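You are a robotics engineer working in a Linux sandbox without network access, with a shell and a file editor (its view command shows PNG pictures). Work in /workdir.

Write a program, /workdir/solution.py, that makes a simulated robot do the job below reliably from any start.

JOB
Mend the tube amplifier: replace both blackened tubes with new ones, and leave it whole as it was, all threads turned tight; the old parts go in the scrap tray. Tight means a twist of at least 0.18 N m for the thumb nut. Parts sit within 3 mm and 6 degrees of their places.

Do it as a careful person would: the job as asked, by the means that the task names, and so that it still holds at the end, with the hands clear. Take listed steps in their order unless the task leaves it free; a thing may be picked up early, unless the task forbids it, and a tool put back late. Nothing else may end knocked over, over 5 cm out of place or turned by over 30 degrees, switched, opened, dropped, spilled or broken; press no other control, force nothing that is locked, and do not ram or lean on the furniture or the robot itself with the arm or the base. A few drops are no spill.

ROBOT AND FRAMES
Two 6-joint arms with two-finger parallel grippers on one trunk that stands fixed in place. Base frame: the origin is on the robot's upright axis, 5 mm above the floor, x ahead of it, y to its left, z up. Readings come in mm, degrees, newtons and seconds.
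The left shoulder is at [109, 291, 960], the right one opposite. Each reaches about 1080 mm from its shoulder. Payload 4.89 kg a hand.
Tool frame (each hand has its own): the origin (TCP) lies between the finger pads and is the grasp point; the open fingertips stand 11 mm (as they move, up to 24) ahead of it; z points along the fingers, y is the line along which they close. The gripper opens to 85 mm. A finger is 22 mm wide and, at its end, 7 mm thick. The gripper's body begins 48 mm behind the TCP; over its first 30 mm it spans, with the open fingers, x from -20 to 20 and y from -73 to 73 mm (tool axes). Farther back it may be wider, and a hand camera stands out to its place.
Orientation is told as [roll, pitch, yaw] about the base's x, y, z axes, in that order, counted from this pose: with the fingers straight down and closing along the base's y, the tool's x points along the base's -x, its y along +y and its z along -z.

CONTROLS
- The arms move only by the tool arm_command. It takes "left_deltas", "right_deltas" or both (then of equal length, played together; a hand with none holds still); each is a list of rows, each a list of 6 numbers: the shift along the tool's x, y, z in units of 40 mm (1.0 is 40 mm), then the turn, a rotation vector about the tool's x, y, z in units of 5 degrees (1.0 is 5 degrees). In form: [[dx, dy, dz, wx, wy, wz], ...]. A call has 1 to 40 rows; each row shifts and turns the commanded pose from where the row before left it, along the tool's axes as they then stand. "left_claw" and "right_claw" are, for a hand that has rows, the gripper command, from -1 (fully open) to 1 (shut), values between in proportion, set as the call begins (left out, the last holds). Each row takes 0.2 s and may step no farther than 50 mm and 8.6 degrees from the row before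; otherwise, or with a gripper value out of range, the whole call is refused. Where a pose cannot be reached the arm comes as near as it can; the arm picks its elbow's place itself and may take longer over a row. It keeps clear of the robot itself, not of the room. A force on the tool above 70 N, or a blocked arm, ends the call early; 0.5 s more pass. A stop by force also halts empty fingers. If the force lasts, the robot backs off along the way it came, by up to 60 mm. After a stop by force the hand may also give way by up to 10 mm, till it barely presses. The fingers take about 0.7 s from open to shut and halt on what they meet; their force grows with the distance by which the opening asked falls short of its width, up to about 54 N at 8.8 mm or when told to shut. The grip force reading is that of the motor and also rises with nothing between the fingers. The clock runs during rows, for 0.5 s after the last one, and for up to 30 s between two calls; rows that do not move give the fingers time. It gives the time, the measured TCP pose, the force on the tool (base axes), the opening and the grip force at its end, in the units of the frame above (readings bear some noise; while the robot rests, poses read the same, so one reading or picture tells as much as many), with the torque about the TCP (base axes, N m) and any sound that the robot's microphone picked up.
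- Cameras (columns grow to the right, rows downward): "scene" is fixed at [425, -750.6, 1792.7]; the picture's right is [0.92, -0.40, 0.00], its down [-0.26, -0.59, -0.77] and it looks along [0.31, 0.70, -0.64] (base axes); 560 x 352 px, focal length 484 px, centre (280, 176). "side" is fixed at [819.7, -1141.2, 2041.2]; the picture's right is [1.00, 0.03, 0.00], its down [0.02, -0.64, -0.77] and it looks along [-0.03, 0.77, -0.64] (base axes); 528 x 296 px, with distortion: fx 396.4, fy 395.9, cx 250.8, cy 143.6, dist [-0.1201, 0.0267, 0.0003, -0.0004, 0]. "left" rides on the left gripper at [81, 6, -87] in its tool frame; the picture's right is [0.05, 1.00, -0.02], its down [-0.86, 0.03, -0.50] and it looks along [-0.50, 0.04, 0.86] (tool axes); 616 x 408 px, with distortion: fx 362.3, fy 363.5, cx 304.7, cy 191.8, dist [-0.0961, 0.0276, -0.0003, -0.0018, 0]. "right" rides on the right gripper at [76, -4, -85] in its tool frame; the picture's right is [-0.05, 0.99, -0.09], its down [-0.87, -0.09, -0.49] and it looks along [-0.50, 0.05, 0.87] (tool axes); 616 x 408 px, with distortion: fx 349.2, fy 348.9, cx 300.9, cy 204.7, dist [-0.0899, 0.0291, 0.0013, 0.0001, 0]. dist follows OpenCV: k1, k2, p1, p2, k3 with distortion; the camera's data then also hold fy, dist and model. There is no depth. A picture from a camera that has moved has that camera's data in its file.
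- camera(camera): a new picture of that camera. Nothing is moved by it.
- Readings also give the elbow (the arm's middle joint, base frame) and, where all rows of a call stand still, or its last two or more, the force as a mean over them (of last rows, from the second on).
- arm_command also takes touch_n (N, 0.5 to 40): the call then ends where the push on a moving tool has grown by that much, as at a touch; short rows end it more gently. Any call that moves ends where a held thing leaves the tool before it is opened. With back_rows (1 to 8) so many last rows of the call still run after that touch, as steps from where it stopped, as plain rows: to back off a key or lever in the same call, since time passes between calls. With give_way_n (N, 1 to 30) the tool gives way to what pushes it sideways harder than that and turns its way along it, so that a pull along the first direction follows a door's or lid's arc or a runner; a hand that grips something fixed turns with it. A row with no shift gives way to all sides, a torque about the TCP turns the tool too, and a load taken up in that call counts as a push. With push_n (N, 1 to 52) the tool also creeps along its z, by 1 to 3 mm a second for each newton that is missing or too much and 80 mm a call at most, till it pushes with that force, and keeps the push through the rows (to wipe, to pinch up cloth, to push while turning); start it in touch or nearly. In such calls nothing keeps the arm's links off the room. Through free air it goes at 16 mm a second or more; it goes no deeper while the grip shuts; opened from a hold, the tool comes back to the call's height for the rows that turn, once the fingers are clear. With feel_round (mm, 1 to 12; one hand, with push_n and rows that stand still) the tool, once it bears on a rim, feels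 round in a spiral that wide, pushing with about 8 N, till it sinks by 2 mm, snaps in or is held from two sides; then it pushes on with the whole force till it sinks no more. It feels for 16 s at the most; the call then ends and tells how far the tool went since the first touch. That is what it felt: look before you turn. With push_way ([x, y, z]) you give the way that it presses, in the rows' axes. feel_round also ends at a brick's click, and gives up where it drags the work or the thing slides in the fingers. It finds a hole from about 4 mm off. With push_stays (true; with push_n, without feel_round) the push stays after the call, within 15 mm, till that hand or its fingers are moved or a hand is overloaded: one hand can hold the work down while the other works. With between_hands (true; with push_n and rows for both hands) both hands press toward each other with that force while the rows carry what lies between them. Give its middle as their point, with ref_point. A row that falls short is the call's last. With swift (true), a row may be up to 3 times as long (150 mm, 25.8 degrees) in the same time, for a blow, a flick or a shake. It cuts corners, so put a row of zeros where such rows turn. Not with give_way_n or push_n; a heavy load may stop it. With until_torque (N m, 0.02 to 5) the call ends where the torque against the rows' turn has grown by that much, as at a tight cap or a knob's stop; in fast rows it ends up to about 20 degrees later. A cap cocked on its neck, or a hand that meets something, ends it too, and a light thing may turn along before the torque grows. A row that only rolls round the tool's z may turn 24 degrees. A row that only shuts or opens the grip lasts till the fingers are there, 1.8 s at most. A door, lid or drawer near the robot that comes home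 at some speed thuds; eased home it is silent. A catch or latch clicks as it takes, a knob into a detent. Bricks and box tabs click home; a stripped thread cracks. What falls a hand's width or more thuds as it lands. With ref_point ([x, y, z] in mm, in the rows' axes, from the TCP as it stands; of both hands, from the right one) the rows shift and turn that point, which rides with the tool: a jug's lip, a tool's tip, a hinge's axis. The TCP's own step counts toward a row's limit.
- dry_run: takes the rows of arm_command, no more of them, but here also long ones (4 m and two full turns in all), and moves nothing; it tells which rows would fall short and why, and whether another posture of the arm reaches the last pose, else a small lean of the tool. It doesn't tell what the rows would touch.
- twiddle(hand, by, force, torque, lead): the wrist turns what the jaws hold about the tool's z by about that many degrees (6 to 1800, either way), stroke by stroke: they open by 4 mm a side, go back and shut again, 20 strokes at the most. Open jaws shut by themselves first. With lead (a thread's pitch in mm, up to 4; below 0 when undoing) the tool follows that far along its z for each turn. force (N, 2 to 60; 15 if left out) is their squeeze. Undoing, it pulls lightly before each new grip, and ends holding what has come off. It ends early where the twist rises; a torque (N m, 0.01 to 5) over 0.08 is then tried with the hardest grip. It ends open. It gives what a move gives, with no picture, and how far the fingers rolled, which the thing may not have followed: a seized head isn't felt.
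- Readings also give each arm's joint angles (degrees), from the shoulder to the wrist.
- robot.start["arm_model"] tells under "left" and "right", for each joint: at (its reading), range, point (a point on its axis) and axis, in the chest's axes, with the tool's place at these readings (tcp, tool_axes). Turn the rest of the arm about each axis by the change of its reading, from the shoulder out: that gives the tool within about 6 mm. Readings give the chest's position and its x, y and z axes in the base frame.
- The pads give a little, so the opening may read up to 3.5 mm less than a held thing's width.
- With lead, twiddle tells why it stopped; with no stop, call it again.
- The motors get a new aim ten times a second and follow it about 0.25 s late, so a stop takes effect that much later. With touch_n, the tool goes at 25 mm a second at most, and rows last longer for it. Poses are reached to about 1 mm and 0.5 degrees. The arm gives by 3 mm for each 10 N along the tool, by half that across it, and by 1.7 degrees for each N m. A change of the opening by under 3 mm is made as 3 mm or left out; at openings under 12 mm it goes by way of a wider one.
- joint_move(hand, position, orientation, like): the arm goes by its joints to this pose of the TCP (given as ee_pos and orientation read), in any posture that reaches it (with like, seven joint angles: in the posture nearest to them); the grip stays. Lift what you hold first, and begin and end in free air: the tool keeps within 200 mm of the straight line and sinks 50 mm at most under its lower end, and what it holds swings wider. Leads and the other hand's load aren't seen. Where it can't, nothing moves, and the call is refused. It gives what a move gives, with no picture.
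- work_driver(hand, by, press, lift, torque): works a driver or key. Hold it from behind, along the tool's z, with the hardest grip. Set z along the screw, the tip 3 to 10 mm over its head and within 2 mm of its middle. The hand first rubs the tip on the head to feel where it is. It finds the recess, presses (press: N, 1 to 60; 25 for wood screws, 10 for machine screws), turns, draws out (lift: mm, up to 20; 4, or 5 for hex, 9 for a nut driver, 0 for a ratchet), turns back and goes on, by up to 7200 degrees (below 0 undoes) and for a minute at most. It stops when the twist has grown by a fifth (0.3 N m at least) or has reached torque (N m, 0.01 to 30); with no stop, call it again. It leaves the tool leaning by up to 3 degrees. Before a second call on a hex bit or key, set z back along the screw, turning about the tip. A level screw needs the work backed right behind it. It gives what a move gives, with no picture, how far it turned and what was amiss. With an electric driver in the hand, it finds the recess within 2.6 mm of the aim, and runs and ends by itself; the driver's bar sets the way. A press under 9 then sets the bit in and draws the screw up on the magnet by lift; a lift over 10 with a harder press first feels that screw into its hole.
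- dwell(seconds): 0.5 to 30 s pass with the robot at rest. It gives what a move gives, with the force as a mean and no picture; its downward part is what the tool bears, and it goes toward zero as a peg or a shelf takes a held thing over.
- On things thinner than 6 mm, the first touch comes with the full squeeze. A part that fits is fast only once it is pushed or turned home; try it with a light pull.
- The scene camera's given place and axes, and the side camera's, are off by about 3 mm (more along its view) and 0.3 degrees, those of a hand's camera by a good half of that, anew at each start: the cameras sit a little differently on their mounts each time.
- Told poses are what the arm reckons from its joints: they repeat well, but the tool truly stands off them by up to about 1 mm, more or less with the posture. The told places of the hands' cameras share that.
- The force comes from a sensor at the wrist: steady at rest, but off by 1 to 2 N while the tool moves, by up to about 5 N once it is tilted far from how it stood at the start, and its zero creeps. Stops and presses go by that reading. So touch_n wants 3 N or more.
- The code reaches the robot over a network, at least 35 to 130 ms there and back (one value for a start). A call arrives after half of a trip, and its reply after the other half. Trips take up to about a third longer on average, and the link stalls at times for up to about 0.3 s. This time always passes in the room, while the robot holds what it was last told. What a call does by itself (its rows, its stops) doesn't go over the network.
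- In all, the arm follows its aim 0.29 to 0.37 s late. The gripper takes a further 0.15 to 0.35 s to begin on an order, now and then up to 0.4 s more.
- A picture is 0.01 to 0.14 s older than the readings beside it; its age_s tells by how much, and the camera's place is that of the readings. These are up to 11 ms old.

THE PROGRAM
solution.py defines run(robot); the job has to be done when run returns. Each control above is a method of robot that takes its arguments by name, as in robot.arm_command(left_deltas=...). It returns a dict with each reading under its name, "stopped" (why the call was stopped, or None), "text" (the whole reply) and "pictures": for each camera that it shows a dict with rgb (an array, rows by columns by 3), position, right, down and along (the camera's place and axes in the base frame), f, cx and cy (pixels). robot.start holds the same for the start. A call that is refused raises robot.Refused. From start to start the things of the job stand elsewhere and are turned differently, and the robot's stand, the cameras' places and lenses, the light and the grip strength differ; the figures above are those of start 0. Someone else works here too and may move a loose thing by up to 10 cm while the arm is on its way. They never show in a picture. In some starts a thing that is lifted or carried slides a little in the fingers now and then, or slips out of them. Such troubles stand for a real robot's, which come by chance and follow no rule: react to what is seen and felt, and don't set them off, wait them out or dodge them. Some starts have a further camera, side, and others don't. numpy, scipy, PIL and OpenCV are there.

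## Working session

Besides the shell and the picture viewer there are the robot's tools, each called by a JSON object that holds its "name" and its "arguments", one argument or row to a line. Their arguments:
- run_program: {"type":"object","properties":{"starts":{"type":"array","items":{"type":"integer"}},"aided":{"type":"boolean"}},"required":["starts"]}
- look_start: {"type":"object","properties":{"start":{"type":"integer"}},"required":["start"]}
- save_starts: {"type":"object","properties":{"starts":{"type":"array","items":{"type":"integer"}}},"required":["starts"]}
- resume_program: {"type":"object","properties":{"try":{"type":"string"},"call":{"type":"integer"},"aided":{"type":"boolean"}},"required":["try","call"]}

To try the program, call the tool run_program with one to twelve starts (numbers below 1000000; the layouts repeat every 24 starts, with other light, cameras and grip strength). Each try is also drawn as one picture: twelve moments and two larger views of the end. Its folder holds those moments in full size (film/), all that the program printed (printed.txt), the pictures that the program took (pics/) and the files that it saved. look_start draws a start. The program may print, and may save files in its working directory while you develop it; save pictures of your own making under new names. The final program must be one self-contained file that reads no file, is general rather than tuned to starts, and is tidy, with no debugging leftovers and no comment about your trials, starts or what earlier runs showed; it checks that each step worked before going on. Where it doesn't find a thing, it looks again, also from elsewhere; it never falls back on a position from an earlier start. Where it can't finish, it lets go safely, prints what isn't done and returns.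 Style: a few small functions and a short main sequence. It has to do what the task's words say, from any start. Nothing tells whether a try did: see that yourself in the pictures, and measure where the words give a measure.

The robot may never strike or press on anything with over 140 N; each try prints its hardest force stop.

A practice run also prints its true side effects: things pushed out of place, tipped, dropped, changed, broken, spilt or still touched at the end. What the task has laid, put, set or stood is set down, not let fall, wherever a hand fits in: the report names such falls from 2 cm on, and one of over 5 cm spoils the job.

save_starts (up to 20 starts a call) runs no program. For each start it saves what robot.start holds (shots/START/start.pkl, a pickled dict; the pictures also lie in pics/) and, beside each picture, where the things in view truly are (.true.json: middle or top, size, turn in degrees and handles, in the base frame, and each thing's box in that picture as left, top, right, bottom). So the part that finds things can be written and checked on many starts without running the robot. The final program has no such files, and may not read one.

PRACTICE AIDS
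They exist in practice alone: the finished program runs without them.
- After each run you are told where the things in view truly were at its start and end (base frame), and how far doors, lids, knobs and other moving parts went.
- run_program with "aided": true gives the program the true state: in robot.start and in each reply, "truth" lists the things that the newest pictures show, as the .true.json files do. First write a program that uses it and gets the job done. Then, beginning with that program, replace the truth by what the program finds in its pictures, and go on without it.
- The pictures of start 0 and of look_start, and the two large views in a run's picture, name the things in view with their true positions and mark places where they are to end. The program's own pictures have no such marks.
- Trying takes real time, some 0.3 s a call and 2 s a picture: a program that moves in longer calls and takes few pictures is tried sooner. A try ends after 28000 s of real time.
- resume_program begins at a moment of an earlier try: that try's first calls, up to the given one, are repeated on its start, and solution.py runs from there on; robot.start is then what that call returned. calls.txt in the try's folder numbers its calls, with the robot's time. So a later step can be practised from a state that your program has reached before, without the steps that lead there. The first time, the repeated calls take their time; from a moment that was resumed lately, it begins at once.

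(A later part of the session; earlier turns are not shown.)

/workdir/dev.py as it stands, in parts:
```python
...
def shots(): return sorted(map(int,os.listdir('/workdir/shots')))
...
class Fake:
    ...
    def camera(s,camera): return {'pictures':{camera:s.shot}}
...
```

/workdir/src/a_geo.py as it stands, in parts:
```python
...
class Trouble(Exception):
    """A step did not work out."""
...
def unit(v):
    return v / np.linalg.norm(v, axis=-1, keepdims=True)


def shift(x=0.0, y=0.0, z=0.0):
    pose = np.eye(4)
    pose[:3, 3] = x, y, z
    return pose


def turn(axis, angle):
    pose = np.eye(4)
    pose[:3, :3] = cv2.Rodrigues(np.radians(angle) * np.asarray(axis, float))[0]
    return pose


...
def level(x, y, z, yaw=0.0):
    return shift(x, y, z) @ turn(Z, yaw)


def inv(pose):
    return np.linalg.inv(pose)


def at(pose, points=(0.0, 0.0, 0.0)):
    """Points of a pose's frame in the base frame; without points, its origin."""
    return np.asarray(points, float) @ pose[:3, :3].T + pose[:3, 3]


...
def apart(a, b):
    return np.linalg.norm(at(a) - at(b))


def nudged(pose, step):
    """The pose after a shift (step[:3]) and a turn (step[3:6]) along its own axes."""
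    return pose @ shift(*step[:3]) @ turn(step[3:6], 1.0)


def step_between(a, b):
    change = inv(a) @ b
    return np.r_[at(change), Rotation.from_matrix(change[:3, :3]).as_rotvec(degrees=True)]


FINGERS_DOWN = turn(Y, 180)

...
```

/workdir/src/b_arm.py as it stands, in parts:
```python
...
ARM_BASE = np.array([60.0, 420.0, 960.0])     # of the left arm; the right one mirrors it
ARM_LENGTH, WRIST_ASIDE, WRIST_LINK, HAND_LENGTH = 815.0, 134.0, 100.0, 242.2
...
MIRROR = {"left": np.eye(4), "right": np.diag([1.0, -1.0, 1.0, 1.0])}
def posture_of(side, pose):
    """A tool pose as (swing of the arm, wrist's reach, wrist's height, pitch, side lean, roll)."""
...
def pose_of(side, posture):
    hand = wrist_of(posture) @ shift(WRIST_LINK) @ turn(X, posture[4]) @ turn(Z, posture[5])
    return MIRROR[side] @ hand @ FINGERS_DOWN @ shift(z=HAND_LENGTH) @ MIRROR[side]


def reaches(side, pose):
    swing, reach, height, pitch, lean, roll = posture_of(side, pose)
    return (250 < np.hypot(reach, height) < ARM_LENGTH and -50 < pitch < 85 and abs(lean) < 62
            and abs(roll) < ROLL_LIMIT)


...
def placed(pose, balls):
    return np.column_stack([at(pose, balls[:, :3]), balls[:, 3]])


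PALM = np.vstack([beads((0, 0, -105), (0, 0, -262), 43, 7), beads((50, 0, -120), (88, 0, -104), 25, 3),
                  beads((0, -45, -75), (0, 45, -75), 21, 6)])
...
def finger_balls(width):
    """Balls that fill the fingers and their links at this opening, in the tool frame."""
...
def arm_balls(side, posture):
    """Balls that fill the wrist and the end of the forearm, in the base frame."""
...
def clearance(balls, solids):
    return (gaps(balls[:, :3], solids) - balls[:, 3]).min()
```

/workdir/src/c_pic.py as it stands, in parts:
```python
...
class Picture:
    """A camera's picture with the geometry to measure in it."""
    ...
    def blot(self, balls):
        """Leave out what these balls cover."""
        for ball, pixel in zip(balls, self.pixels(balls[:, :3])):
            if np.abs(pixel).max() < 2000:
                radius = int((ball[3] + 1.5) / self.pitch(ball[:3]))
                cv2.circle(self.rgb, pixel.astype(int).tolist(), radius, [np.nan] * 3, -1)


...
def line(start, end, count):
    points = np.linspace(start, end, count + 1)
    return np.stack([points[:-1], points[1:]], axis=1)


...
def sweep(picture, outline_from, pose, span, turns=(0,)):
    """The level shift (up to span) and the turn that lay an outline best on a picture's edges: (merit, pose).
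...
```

View /workdir/v/a.png

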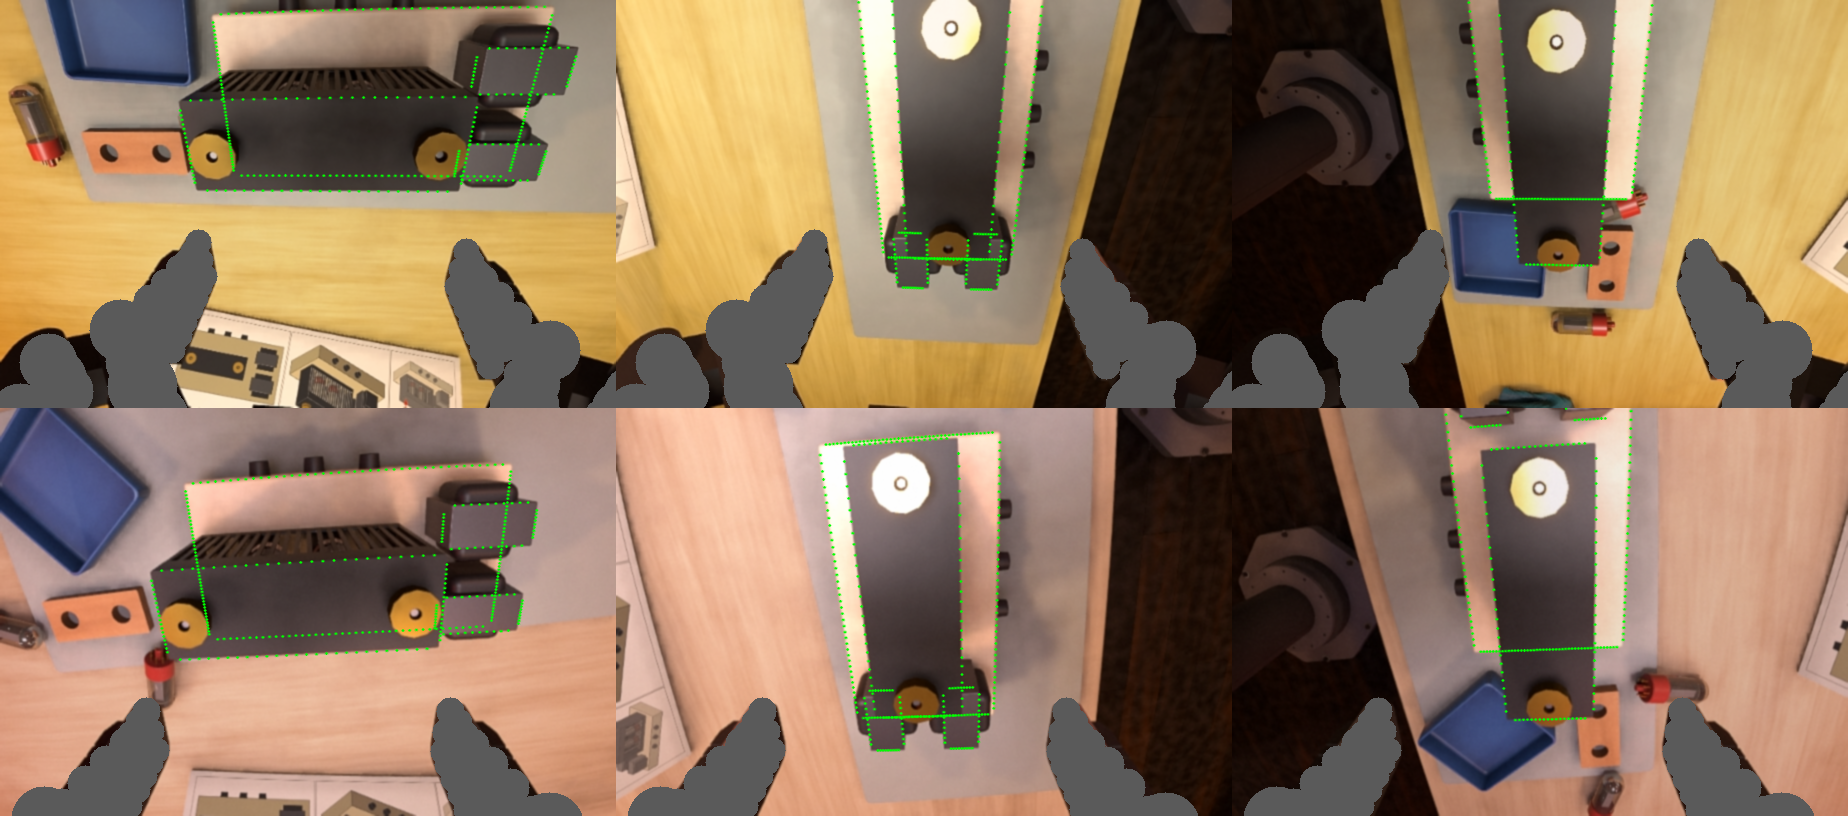

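View /workdir/v/b.png

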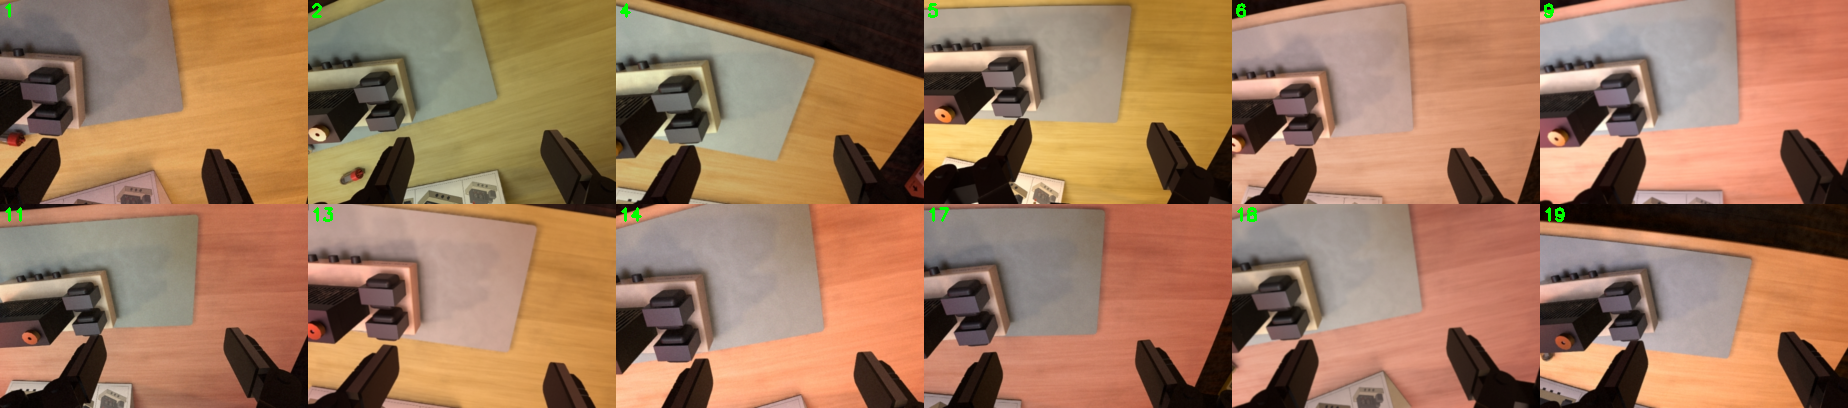

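```bash
cd /workdir
cat > src/d_hand.py <<'EOF'


# ---------------------------------------------------------------- one hand

STILL = np.zeros(6)
OPEN = 85.0
REST = level(470, 400, 1150) @ FINGERS_DOWN
CAMERA, SIGHT = np.array([78.0, 0.0, -86.0]), np.array([-0.40, 0.0, 0.92])    # the line of sight past the fingers
OPEN_PADS = np.vstack([line(*edge) * [1, k, 1] for k in (-1, 1) for edge in (
    ((-10.8, 42.65, -20), (-10.8, 42.65, 4), 10), ((-6, 42.65, 10.8), (6, 42.65, 10.8), 10),
    ((11, 43, 7.7), (11, 48, 7.7), 8), ((11, 49.15, 1), (11, 49.15, 6.5), 5))])


class Hand:
    """One arm with its gripper and camera, its latest readings and the part that it holds."""

    def __init__(self, robot, side):
        self.robot, self.side, self.base = robot, side, at(MIRROR[side], ARM_BASE)
        self.part, self.hold = None, None      # hold is the tool's pose in the frame of the part
        self.read(robot.start)
        picture = Picture(robot.start["pictures"][side])
        self.told_mount = inv(self.pose) @ picture.pose
        self.mount, self.mount_share = self.told_mount, 0.6
        self.calibrate(picture)

    def read(self, reply):
        side = self.side
        roll, pitch, yaw = reply[side + "_orientation"]
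        self.pose = level(*reply[side + "_ee_pos"], yaw) @ turn(Y, pitch) @ turn(X, roll) @ FINGERS_DOWN
        self.force, self.torque = np.array(reply[side + "_wrist_force"]), np.array(reply[side + "_wrist_torque"])
        self.width, self.stopped, self.heard = reply[side + "_width"], reply["stopped"] or "", str(reply.get("heard"))

    def play(self, steps, width=None, **feeling):
        """Run steps (mm and degrees along the tool's axes). A stop that was not felt for is trouble."""
        rows = (np.reshape(steps, (-1, 6)) / [40, 40, 40, 5, 5, 5]).tolist()
        claw = {} if width is None else {self.side + "_claw": float(np.clip(1 - 2 * width / OPEN, -1, 1))}
        for start in range(0, len(rows), 40):
            self.read(self.robot.arm_command(**{self.side + "_deltas": rows[start:start + 40]}, **claw, **feeling))
            if self.stopped and not feeling:
                raise Trouble(self.stopped)
            if self.stopped:
                break

    def grip(self, width):
        self.play([STILL], width)

    def follow(self, poses, **options):
        self.play([step_between(a, b) for a, b in zip([self.pose, *poses], poses)], **options)

    def move(self, goal, stride=30.0, **options):
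        """Go straight to a pose, by at most stride a row."""
        self.follow(straight(self.pose, goal, stride), **options)

    def settle(self, goal):
        """Go to a pose and take out what is left between the tool and it."""
        for _ in range(3):
            if np.abs(step_between(self.pose, goal)).max() > 0.2:
                self.move(goal, 15)

    def rise(self, height, stride=20.0):
        self.follow([self.eased(pose) for pose in straight(self.pose, shift(z=height) @ self.pose, stride)])

    def lower(self, goal, beyond):
        """Go down to a pose, and on by up to beyond, till something is touched: the height left over the pose."""
        near = shift(z=min(5, self.over(goal))) @ goal
        self.follow(straight(self.pose, near, 4) + straight(near, shift(z=-beyond) @ goal, 1.5), touch_n=4)
        return self.over(goal)

    def over(self, pose):
        return self.pose[2, 3] - pose[2, 3]

    def spin(self, angle, pace=23.0, pitch=0.0, **feeling):
        """Roll clockwise about the fingers, by pace a row, along a thread of this pitch."""
        count = int(abs(angle) / pace) + 1
        self.play([np.array([0, 0, pitch / 360, 0, 0, 1]) * angle / count] * count, **feeling)

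    def roll(self):
        """How far the wrist stands clockwise from the middle of its range."""
        return -MIRROR[self.side][1, 1] * posture_of(self.side, self.pose)[5]

    def leaned(self, pose, pivot, angle):
        """The pose with the fingers leaning away from the arm's base, which lengthens its reach."""
        return shift(*pivot) @ turn(unit(np.cross(pivot - self.base, Z)), angle) @ shift(*-pivot) @ pose

    def eased(self, pose):
        """The pose with no more lean than it takes to reach it."""
        for angle in range(40):
            leaned = self.leaned(pose, at(pose, 60 * Z), angle)
            if reaches(self.side, leaned):
                return leaned
        return pose

    def balls(self, pose, width):
        load = [placed(inv(self.hold), self.part.balls)] if self.part else []
        return np.vstack([placed(pose, np.vstack([PALM, finger_balls(width), *load])),
                          arm_balls(self.side, posture_of(self.side, pose))])

    def room(self, pose, width, solids):
        """The gap between the hand at a pose and the solids; negative if the pose is out of reach."""
        return clearance(self.balls(pose, width), solids) if reaches(self.side, pose) else -np.inf

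    def route(self, goal, lifts):
        """Poses that lead to the goal, with the wrist raised by lifts after the start and before the end."""
        start, end = posture_of(self.side, self.pose), posture_of(self.side, goal)
        stops, poses = [start, start.copy(), end.copy(), end], []
        for stop, lift in zip(stops[1:3], lifts):
            stop[2] += lift
            stop[1] = min(stop[1], np.sqrt(ARM_LENGTH ** 2 - stop[2] ** 2))
        for a, b in zip(stops, stops[1:]):
            probes = [pose_of(self.side, posture) for posture in np.linspace(a, b, 6)]
            steps = 5 * np.array([step_between(p, q) for p, q in zip(probes, probes[1:])])
            count = max(np.linalg.norm(steps[:, :3], axis=1).max() / 36, np.linalg.norm(steps[:, 3:], axis=1).max() / 8)
            poses += [pose_of(self.side, posture) for posture in np.linspace(a, b, int(count + 0.999) + 1)[1:]]
        return poses or [goal]

    def travel(self, goal, solids, width=None):
        """Go to a pose by the lowest route that keeps clear of the solids."""
        span = max(self.width, width or 0)
        ends = [(pose, clearance(self.balls(pose, span), solids) - 2) for pose in (self.pose, goal)]
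        for lifts in sorted(product((0, 30, 70, 120, 180, 260), repeat=2), key=sum):
            poses = self.route(goal, lifts)
            halves = [nudged(a, step_between(a, b) / 2) for a, b in zip([self.pose, *poses], poses)]
            if all(clearance(self.balls(pose, span), solids) > min(18, *(gap + apart(pose, end) / 20 for end, gap in ends))
                   for pose in halves + poses):
                return self.follow(poses, width=width)
        raise Trouble("there is no clear way for the %s hand" % self.side)

    def calibrate(self, picture):
        """Find how the camera truly sits on the hand from the open fingers in its picture."""
        picture.pose = self.told_mount
        for depth in (-3, 0, 3):
            pose = sweep(picture, lambda eye: OPEN_PADS, shift(z=depth), 7)[1]
            share, pose = fit([picture], lambda eye: OPEN_PADS, pose, (9, 9, 9, 0, 0, 0.3), (1.5, 1.0, 0.7))
            if share > self.mount_share:
                self.mount, self.mount_share = inv(pose) @ self.told_mount, share

    def look(self):
        picture = Picture(self.robot.camera(camera=self.side)["pictures"][self.side])
        self.pose = picture.pose @ inv(self.told_mount)
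        if self.width > OPEN - 0.5 and self.mount_share < 0.9:
            self.calibrate(picture)
        picture.pose = self.pose @ self.mount
        picture.blot(placed(self.pose, finger_balls(self.width)))
        return picture
EOF
python - <<'EOF'
s=open('/workdir/src/a_geo.py').read()
s=s.replace('''FINGERS_DOWN =''','''def straight(start, end, stride):
    """Poses from start to end that lie at most stride and 7 degrees apart."""
    step = step_between(start, end)
    count = int(max(np.linalg.norm(step[:3]) / stride, np.linalg.norm(step[3:]) / 7)) + 1
    return [nudged(start, step * (i + 1) / count) for i in range(count)]


def lattice(*ticks):
    return np.array(list(product(*ticks)), float)


FINGERS_DOWN =''')
open('/workdir/src/a_geo.py','w').write(s)
EOF
cat runs/008_start0/printed.txt | cut -c1-260 | head -50; grep -n -i "twiddle" -A1 runs/004_start0/calls.txt | cut -c1-250 | head; grep -i "thread\|rolled" runs/004_start0/printed.txt | cut -c1-400 | tail -3
```

```text
ret t 484.4 left p [843.5 258.3 907. ] o [0.1, -0.1, -73.0] F [ 1.  -0.5  0.3] T [0.05 0.15 0.02] w 21.6 g 31.9 stop None
 t 486.2 left p [843.1 259.4 956.3] o [0.1, -0.1, -73.0] F [0.3 0.2 0. ] T [-0.02  0.03  0.01] w 21.6 g 31.2 stop None
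 t 493.8 left p [799.8 640.6 758.6] o [0.0, 0.3, -0.1] F [ 0.4 -0.4  0.7] T [0.09 0.04 0.01] w 21.2 g 31.3 stop stopped in row 11 (left hand): the force on the tool changed by as much as was asked; the commanded pose now lies on the row's line, as far along as
grip [835.8 282.4 870.1] [-0.3, -0.5, -73.2] F [0.6 0.2 0.9] T [-0.02  0.07  0.01]  
twist [835.8 282.4 870.1] [-0.3, -0.5, -75.6] F [ 0.5 -0.6  0.5] T [0.09 0.09 0.14]  
twist [835.8 282.4 870.1] [-0.3, -0.5, -78.6] F [-0.6 -1.2  0.7] T [ 0.16 -0.09  0.18]  
twist [835.8 283.  870. ] [-0.2, -0.4, -70.5] F [0.1 1.1 1.1] T [ 0.1   0.11 -0.17]  
twist [835.8 283.  870. ] [-0.1, -0.4, -67.5] F [0.5 0.  0.6] T [ 0.06  0.08 -0.1 ]  
twist [835.8 282.9 870. ] [-0.1, -0.4, -72.5] F [ 0.7 -0.5  0.4] T [0.06 0.09 0.14]  
pull [835.8 282.9 870. ] [-0.1, -0.4, -72.8] F [  1.1  -0.9 -14.9] T [0.06 0.   0.14]  
rock [838.6 283.9 871.5] [-2.1, -0.3, -72.9] F [ -4.3  -1.6 -16.4] T [ 0.36 -0.65  0.  ]  
rock [833.5 282.4 871.3] [1.5, -0.3, -72.8] F [  5.6   1.7 -15.3] T [-0.15  0.66  0.02]  
rock [838.  283.4 872.2] [-2.1, -0.3, -73.0] F [ -5.1  -1.6 -13.5] T [ 0.11 -0.53  0.04]  
rock [833.8 282.  871.8] [1.5, -0.4, -72.9] F [  6.    0.9 -12.5] T [-0.22  0.85  0.01]  
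rock [835.1 282.3 871.4] [0.3, -0.3, -72.8] F [ -3.    1.2 -14.7] T [ 0.02 -0.19  0.05]  
       [([835.0, 283.0, 839.0], -76.0, 0), ([850.0, 233.0, 839.0], -74.0, 0)]
pull [836.1 282.5 900.1] [0.0, -0.1, -72.9] F [-0.2 -0.7 -0.5] T [ 0.09 -0.02  0.01] pop 
       [([836.0, 283.0, 867.0], -76.0, 0), ([850.0, 233.0, 839.0], -74.0, 0)]
above [836.  282.  885.8] [-0.1, -0.1, -51.4] F [-0.1 -0.2 -0.2] T [ 0.04 -0.01  0.02]  
       [([836.0, 283.0, 853.0], -55.0, 0), ([850.0, 233.0, 839.0], -74.0, 0)]
push [835.8 282.5 882.9] [-0.1, -0.1, -51.4] F [ 1.  -0.4  0.5] T [0.08 0.16 0.04]  
push [835.9 282.4 880.1] [-0.1, -0.1, -51.4] F [ 1.1 -0.4 -0.1] T [0.05 0.16 0.02]  
push [835.7 282.1 877.4] [-0.1, -0.1, -51.4] F [0.3 0.1 0. ] T [-0.02  0.05  0.01]  
push [835.6 282.  873.9] [-0.1, -0.1, -51.4] F [ 0.4 -0.7 -0.5] T [0.09 0.07 0.02]  
push [835.7 282.  872.7] [-0.1, -0.1, -51.4] F [ 0.4 -0.7  3.9] T [0.11 0.09 0.02]  
push [835.6 282.1 872.6] [0.1, -0.3, -51.4] F [ 0.9 -1.3  7.3] T [0.09 0.04 0.01]  
       [([836.0, 283.0, 840.0], -55.0, 0), ([850.0, 233.0, 839.0], -74.0, 0)]
turn [836.1 283.3 872.4] [-0.3, -0.4, -55.2] F [ 0.1 -0.8  7. ] T [-0.06  0.11  0.02]  
turn [836.3 283.2 872.4] [-0.3, -0.4, -59.0] F [-1.5 -0.6  8.2] T [0.01 0.09 0.01]  
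turn [836.3 283.1 872.4] [-0.3, -0.2, -63.0] F [-0.5 -0.2  8.2] T [-0.06  0.05  0.01]  
turn [835.9 283.1 872.4] [0.0, -0.5, -67.3] F [-0.1 -1.   8.2] T [-0.03 -0.03  0.02]  
turn [835.8 283.2 872.4] [0.0, -0.5, -71.0] F [ 0.4 -1.   5.8] T [-0.01  0.04  0.01]  
turn [836.1 283.  872.4] [0.0, -0.4, -74.9] F [-0.7 -1.   8.7] T [0.08 0.2  0.02]  
turn [835.9 283.  872.4] [-0.1, -0.4, -79.2] F [-0.5 -0.8  8.4] T [0.02 0.13 0.02]  
       [([836.0, 283.0, 840.0], -83.0, 0), ([850.0, 233.0, 839.0], -74.0, 0)]
push [836.3 282.8 872.3] [-0.1, -0.3, -79.1] F [-1.6 -0.9 11.6] T [0.09 0.14 0.01]  
push [836.1 282.8 872.2] [0.0, -0.4, -79.1] F [-1.3 -1.1 16.7] T [0.03 0.17 0.01]  
push [835.4 282.6 871.5] [-0.1, -0.3, -79.1] F [-6.3 -0.1 20.9] T [0.02 0.25 0.02] snap 
push [835.4 282.5 871.4] [0.0, -0.3, -79.1] F [-5.7  0.6 26.4] T [0.   0.35 0.03]  
push [835.5 282.6 871.4] [-0.1, -0.3, -79.1] F [-8.1 -1.4 31.9] T [0.03 0.38 0.06]  
push [835.5 282.5 871.4] [0.0, -0.3, -79.1] F [-8.4  0.8 37.1] T [0.   0.44 0.05]  
push [835.7 282.2 870.2] [0.2, -0.3, -79.0] F [-10.3   0.7  41.5] T [0.05 0.31 0.08]  
push [835.7 282.3 865.7] [0.1, -0.4, -79.0] F [-9.8 -2.2 40.1] T [0.14 0.36 0.07]  
push [835.5 282.1 864.3] [0.1, -0.4, -79.0] F [-10.9  -1.7  43.4] T [0.06 0.39 0.07]  
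       [([836.0, 283.0, 839.0], -83.0, 0), ([850.0, 233.0, 839.0], -74.0, 0)]
open [835.3 282.2 864.1] [0.1, -0.4, -79.0] F [ 0.2 -0.9  1.6] T [0.13 0.03 0.02]  
       [([836.0, 283.0, 839.0], -83.0, 0), ([850.0, 233.0, 839.0], -74.0, 0)]
pull [835.5 282.5 864.7] [-0.4, -0.4, -73.8] F [  2.1  -5.4 -24.9] T [-0.02 -0.39 -0.15]  
holder [879.6  74.8 860.5] [0.1, 0.0, 0.3] F [-0.2 -0.5 -0.3] T [ 0.08 -0.01  0.  ]  
touch [879.9  75.3 814.8] [0.0, 0.0, 0.2] F [ 0.8 -0.1  1. ] T [0.01 0.15 0.02]  stopped in row 26 (left hand): the force on the tool changed by as much as was asked; the commanded pose now lies on the row's line, as far along as the tool got
4:4 76.8 s twiddle
5-5 77.0 s camera
--
7:7 142.2 s twiddle
8-8 142.3 s camera
--
10:10 206.4 s twiddle
11-11 206.5 s camera
--
13:13 225.0 s twiddle
    ['fingers rolled: -720.0', 'strokes: 5']
tw t 442.4 left p [860.4 200.4 938.2] o [-0.1, -0.7, 147.8] F [ 0.3 -0.2 -0.3] T [0.03 0.05 0.01] w 25.9 g 54.1 stop it has come off its thread and is still held
    ['fingers rolled: -720.0', 'strokes: 5', 'stopped: it has come off its thread and is still held']
```

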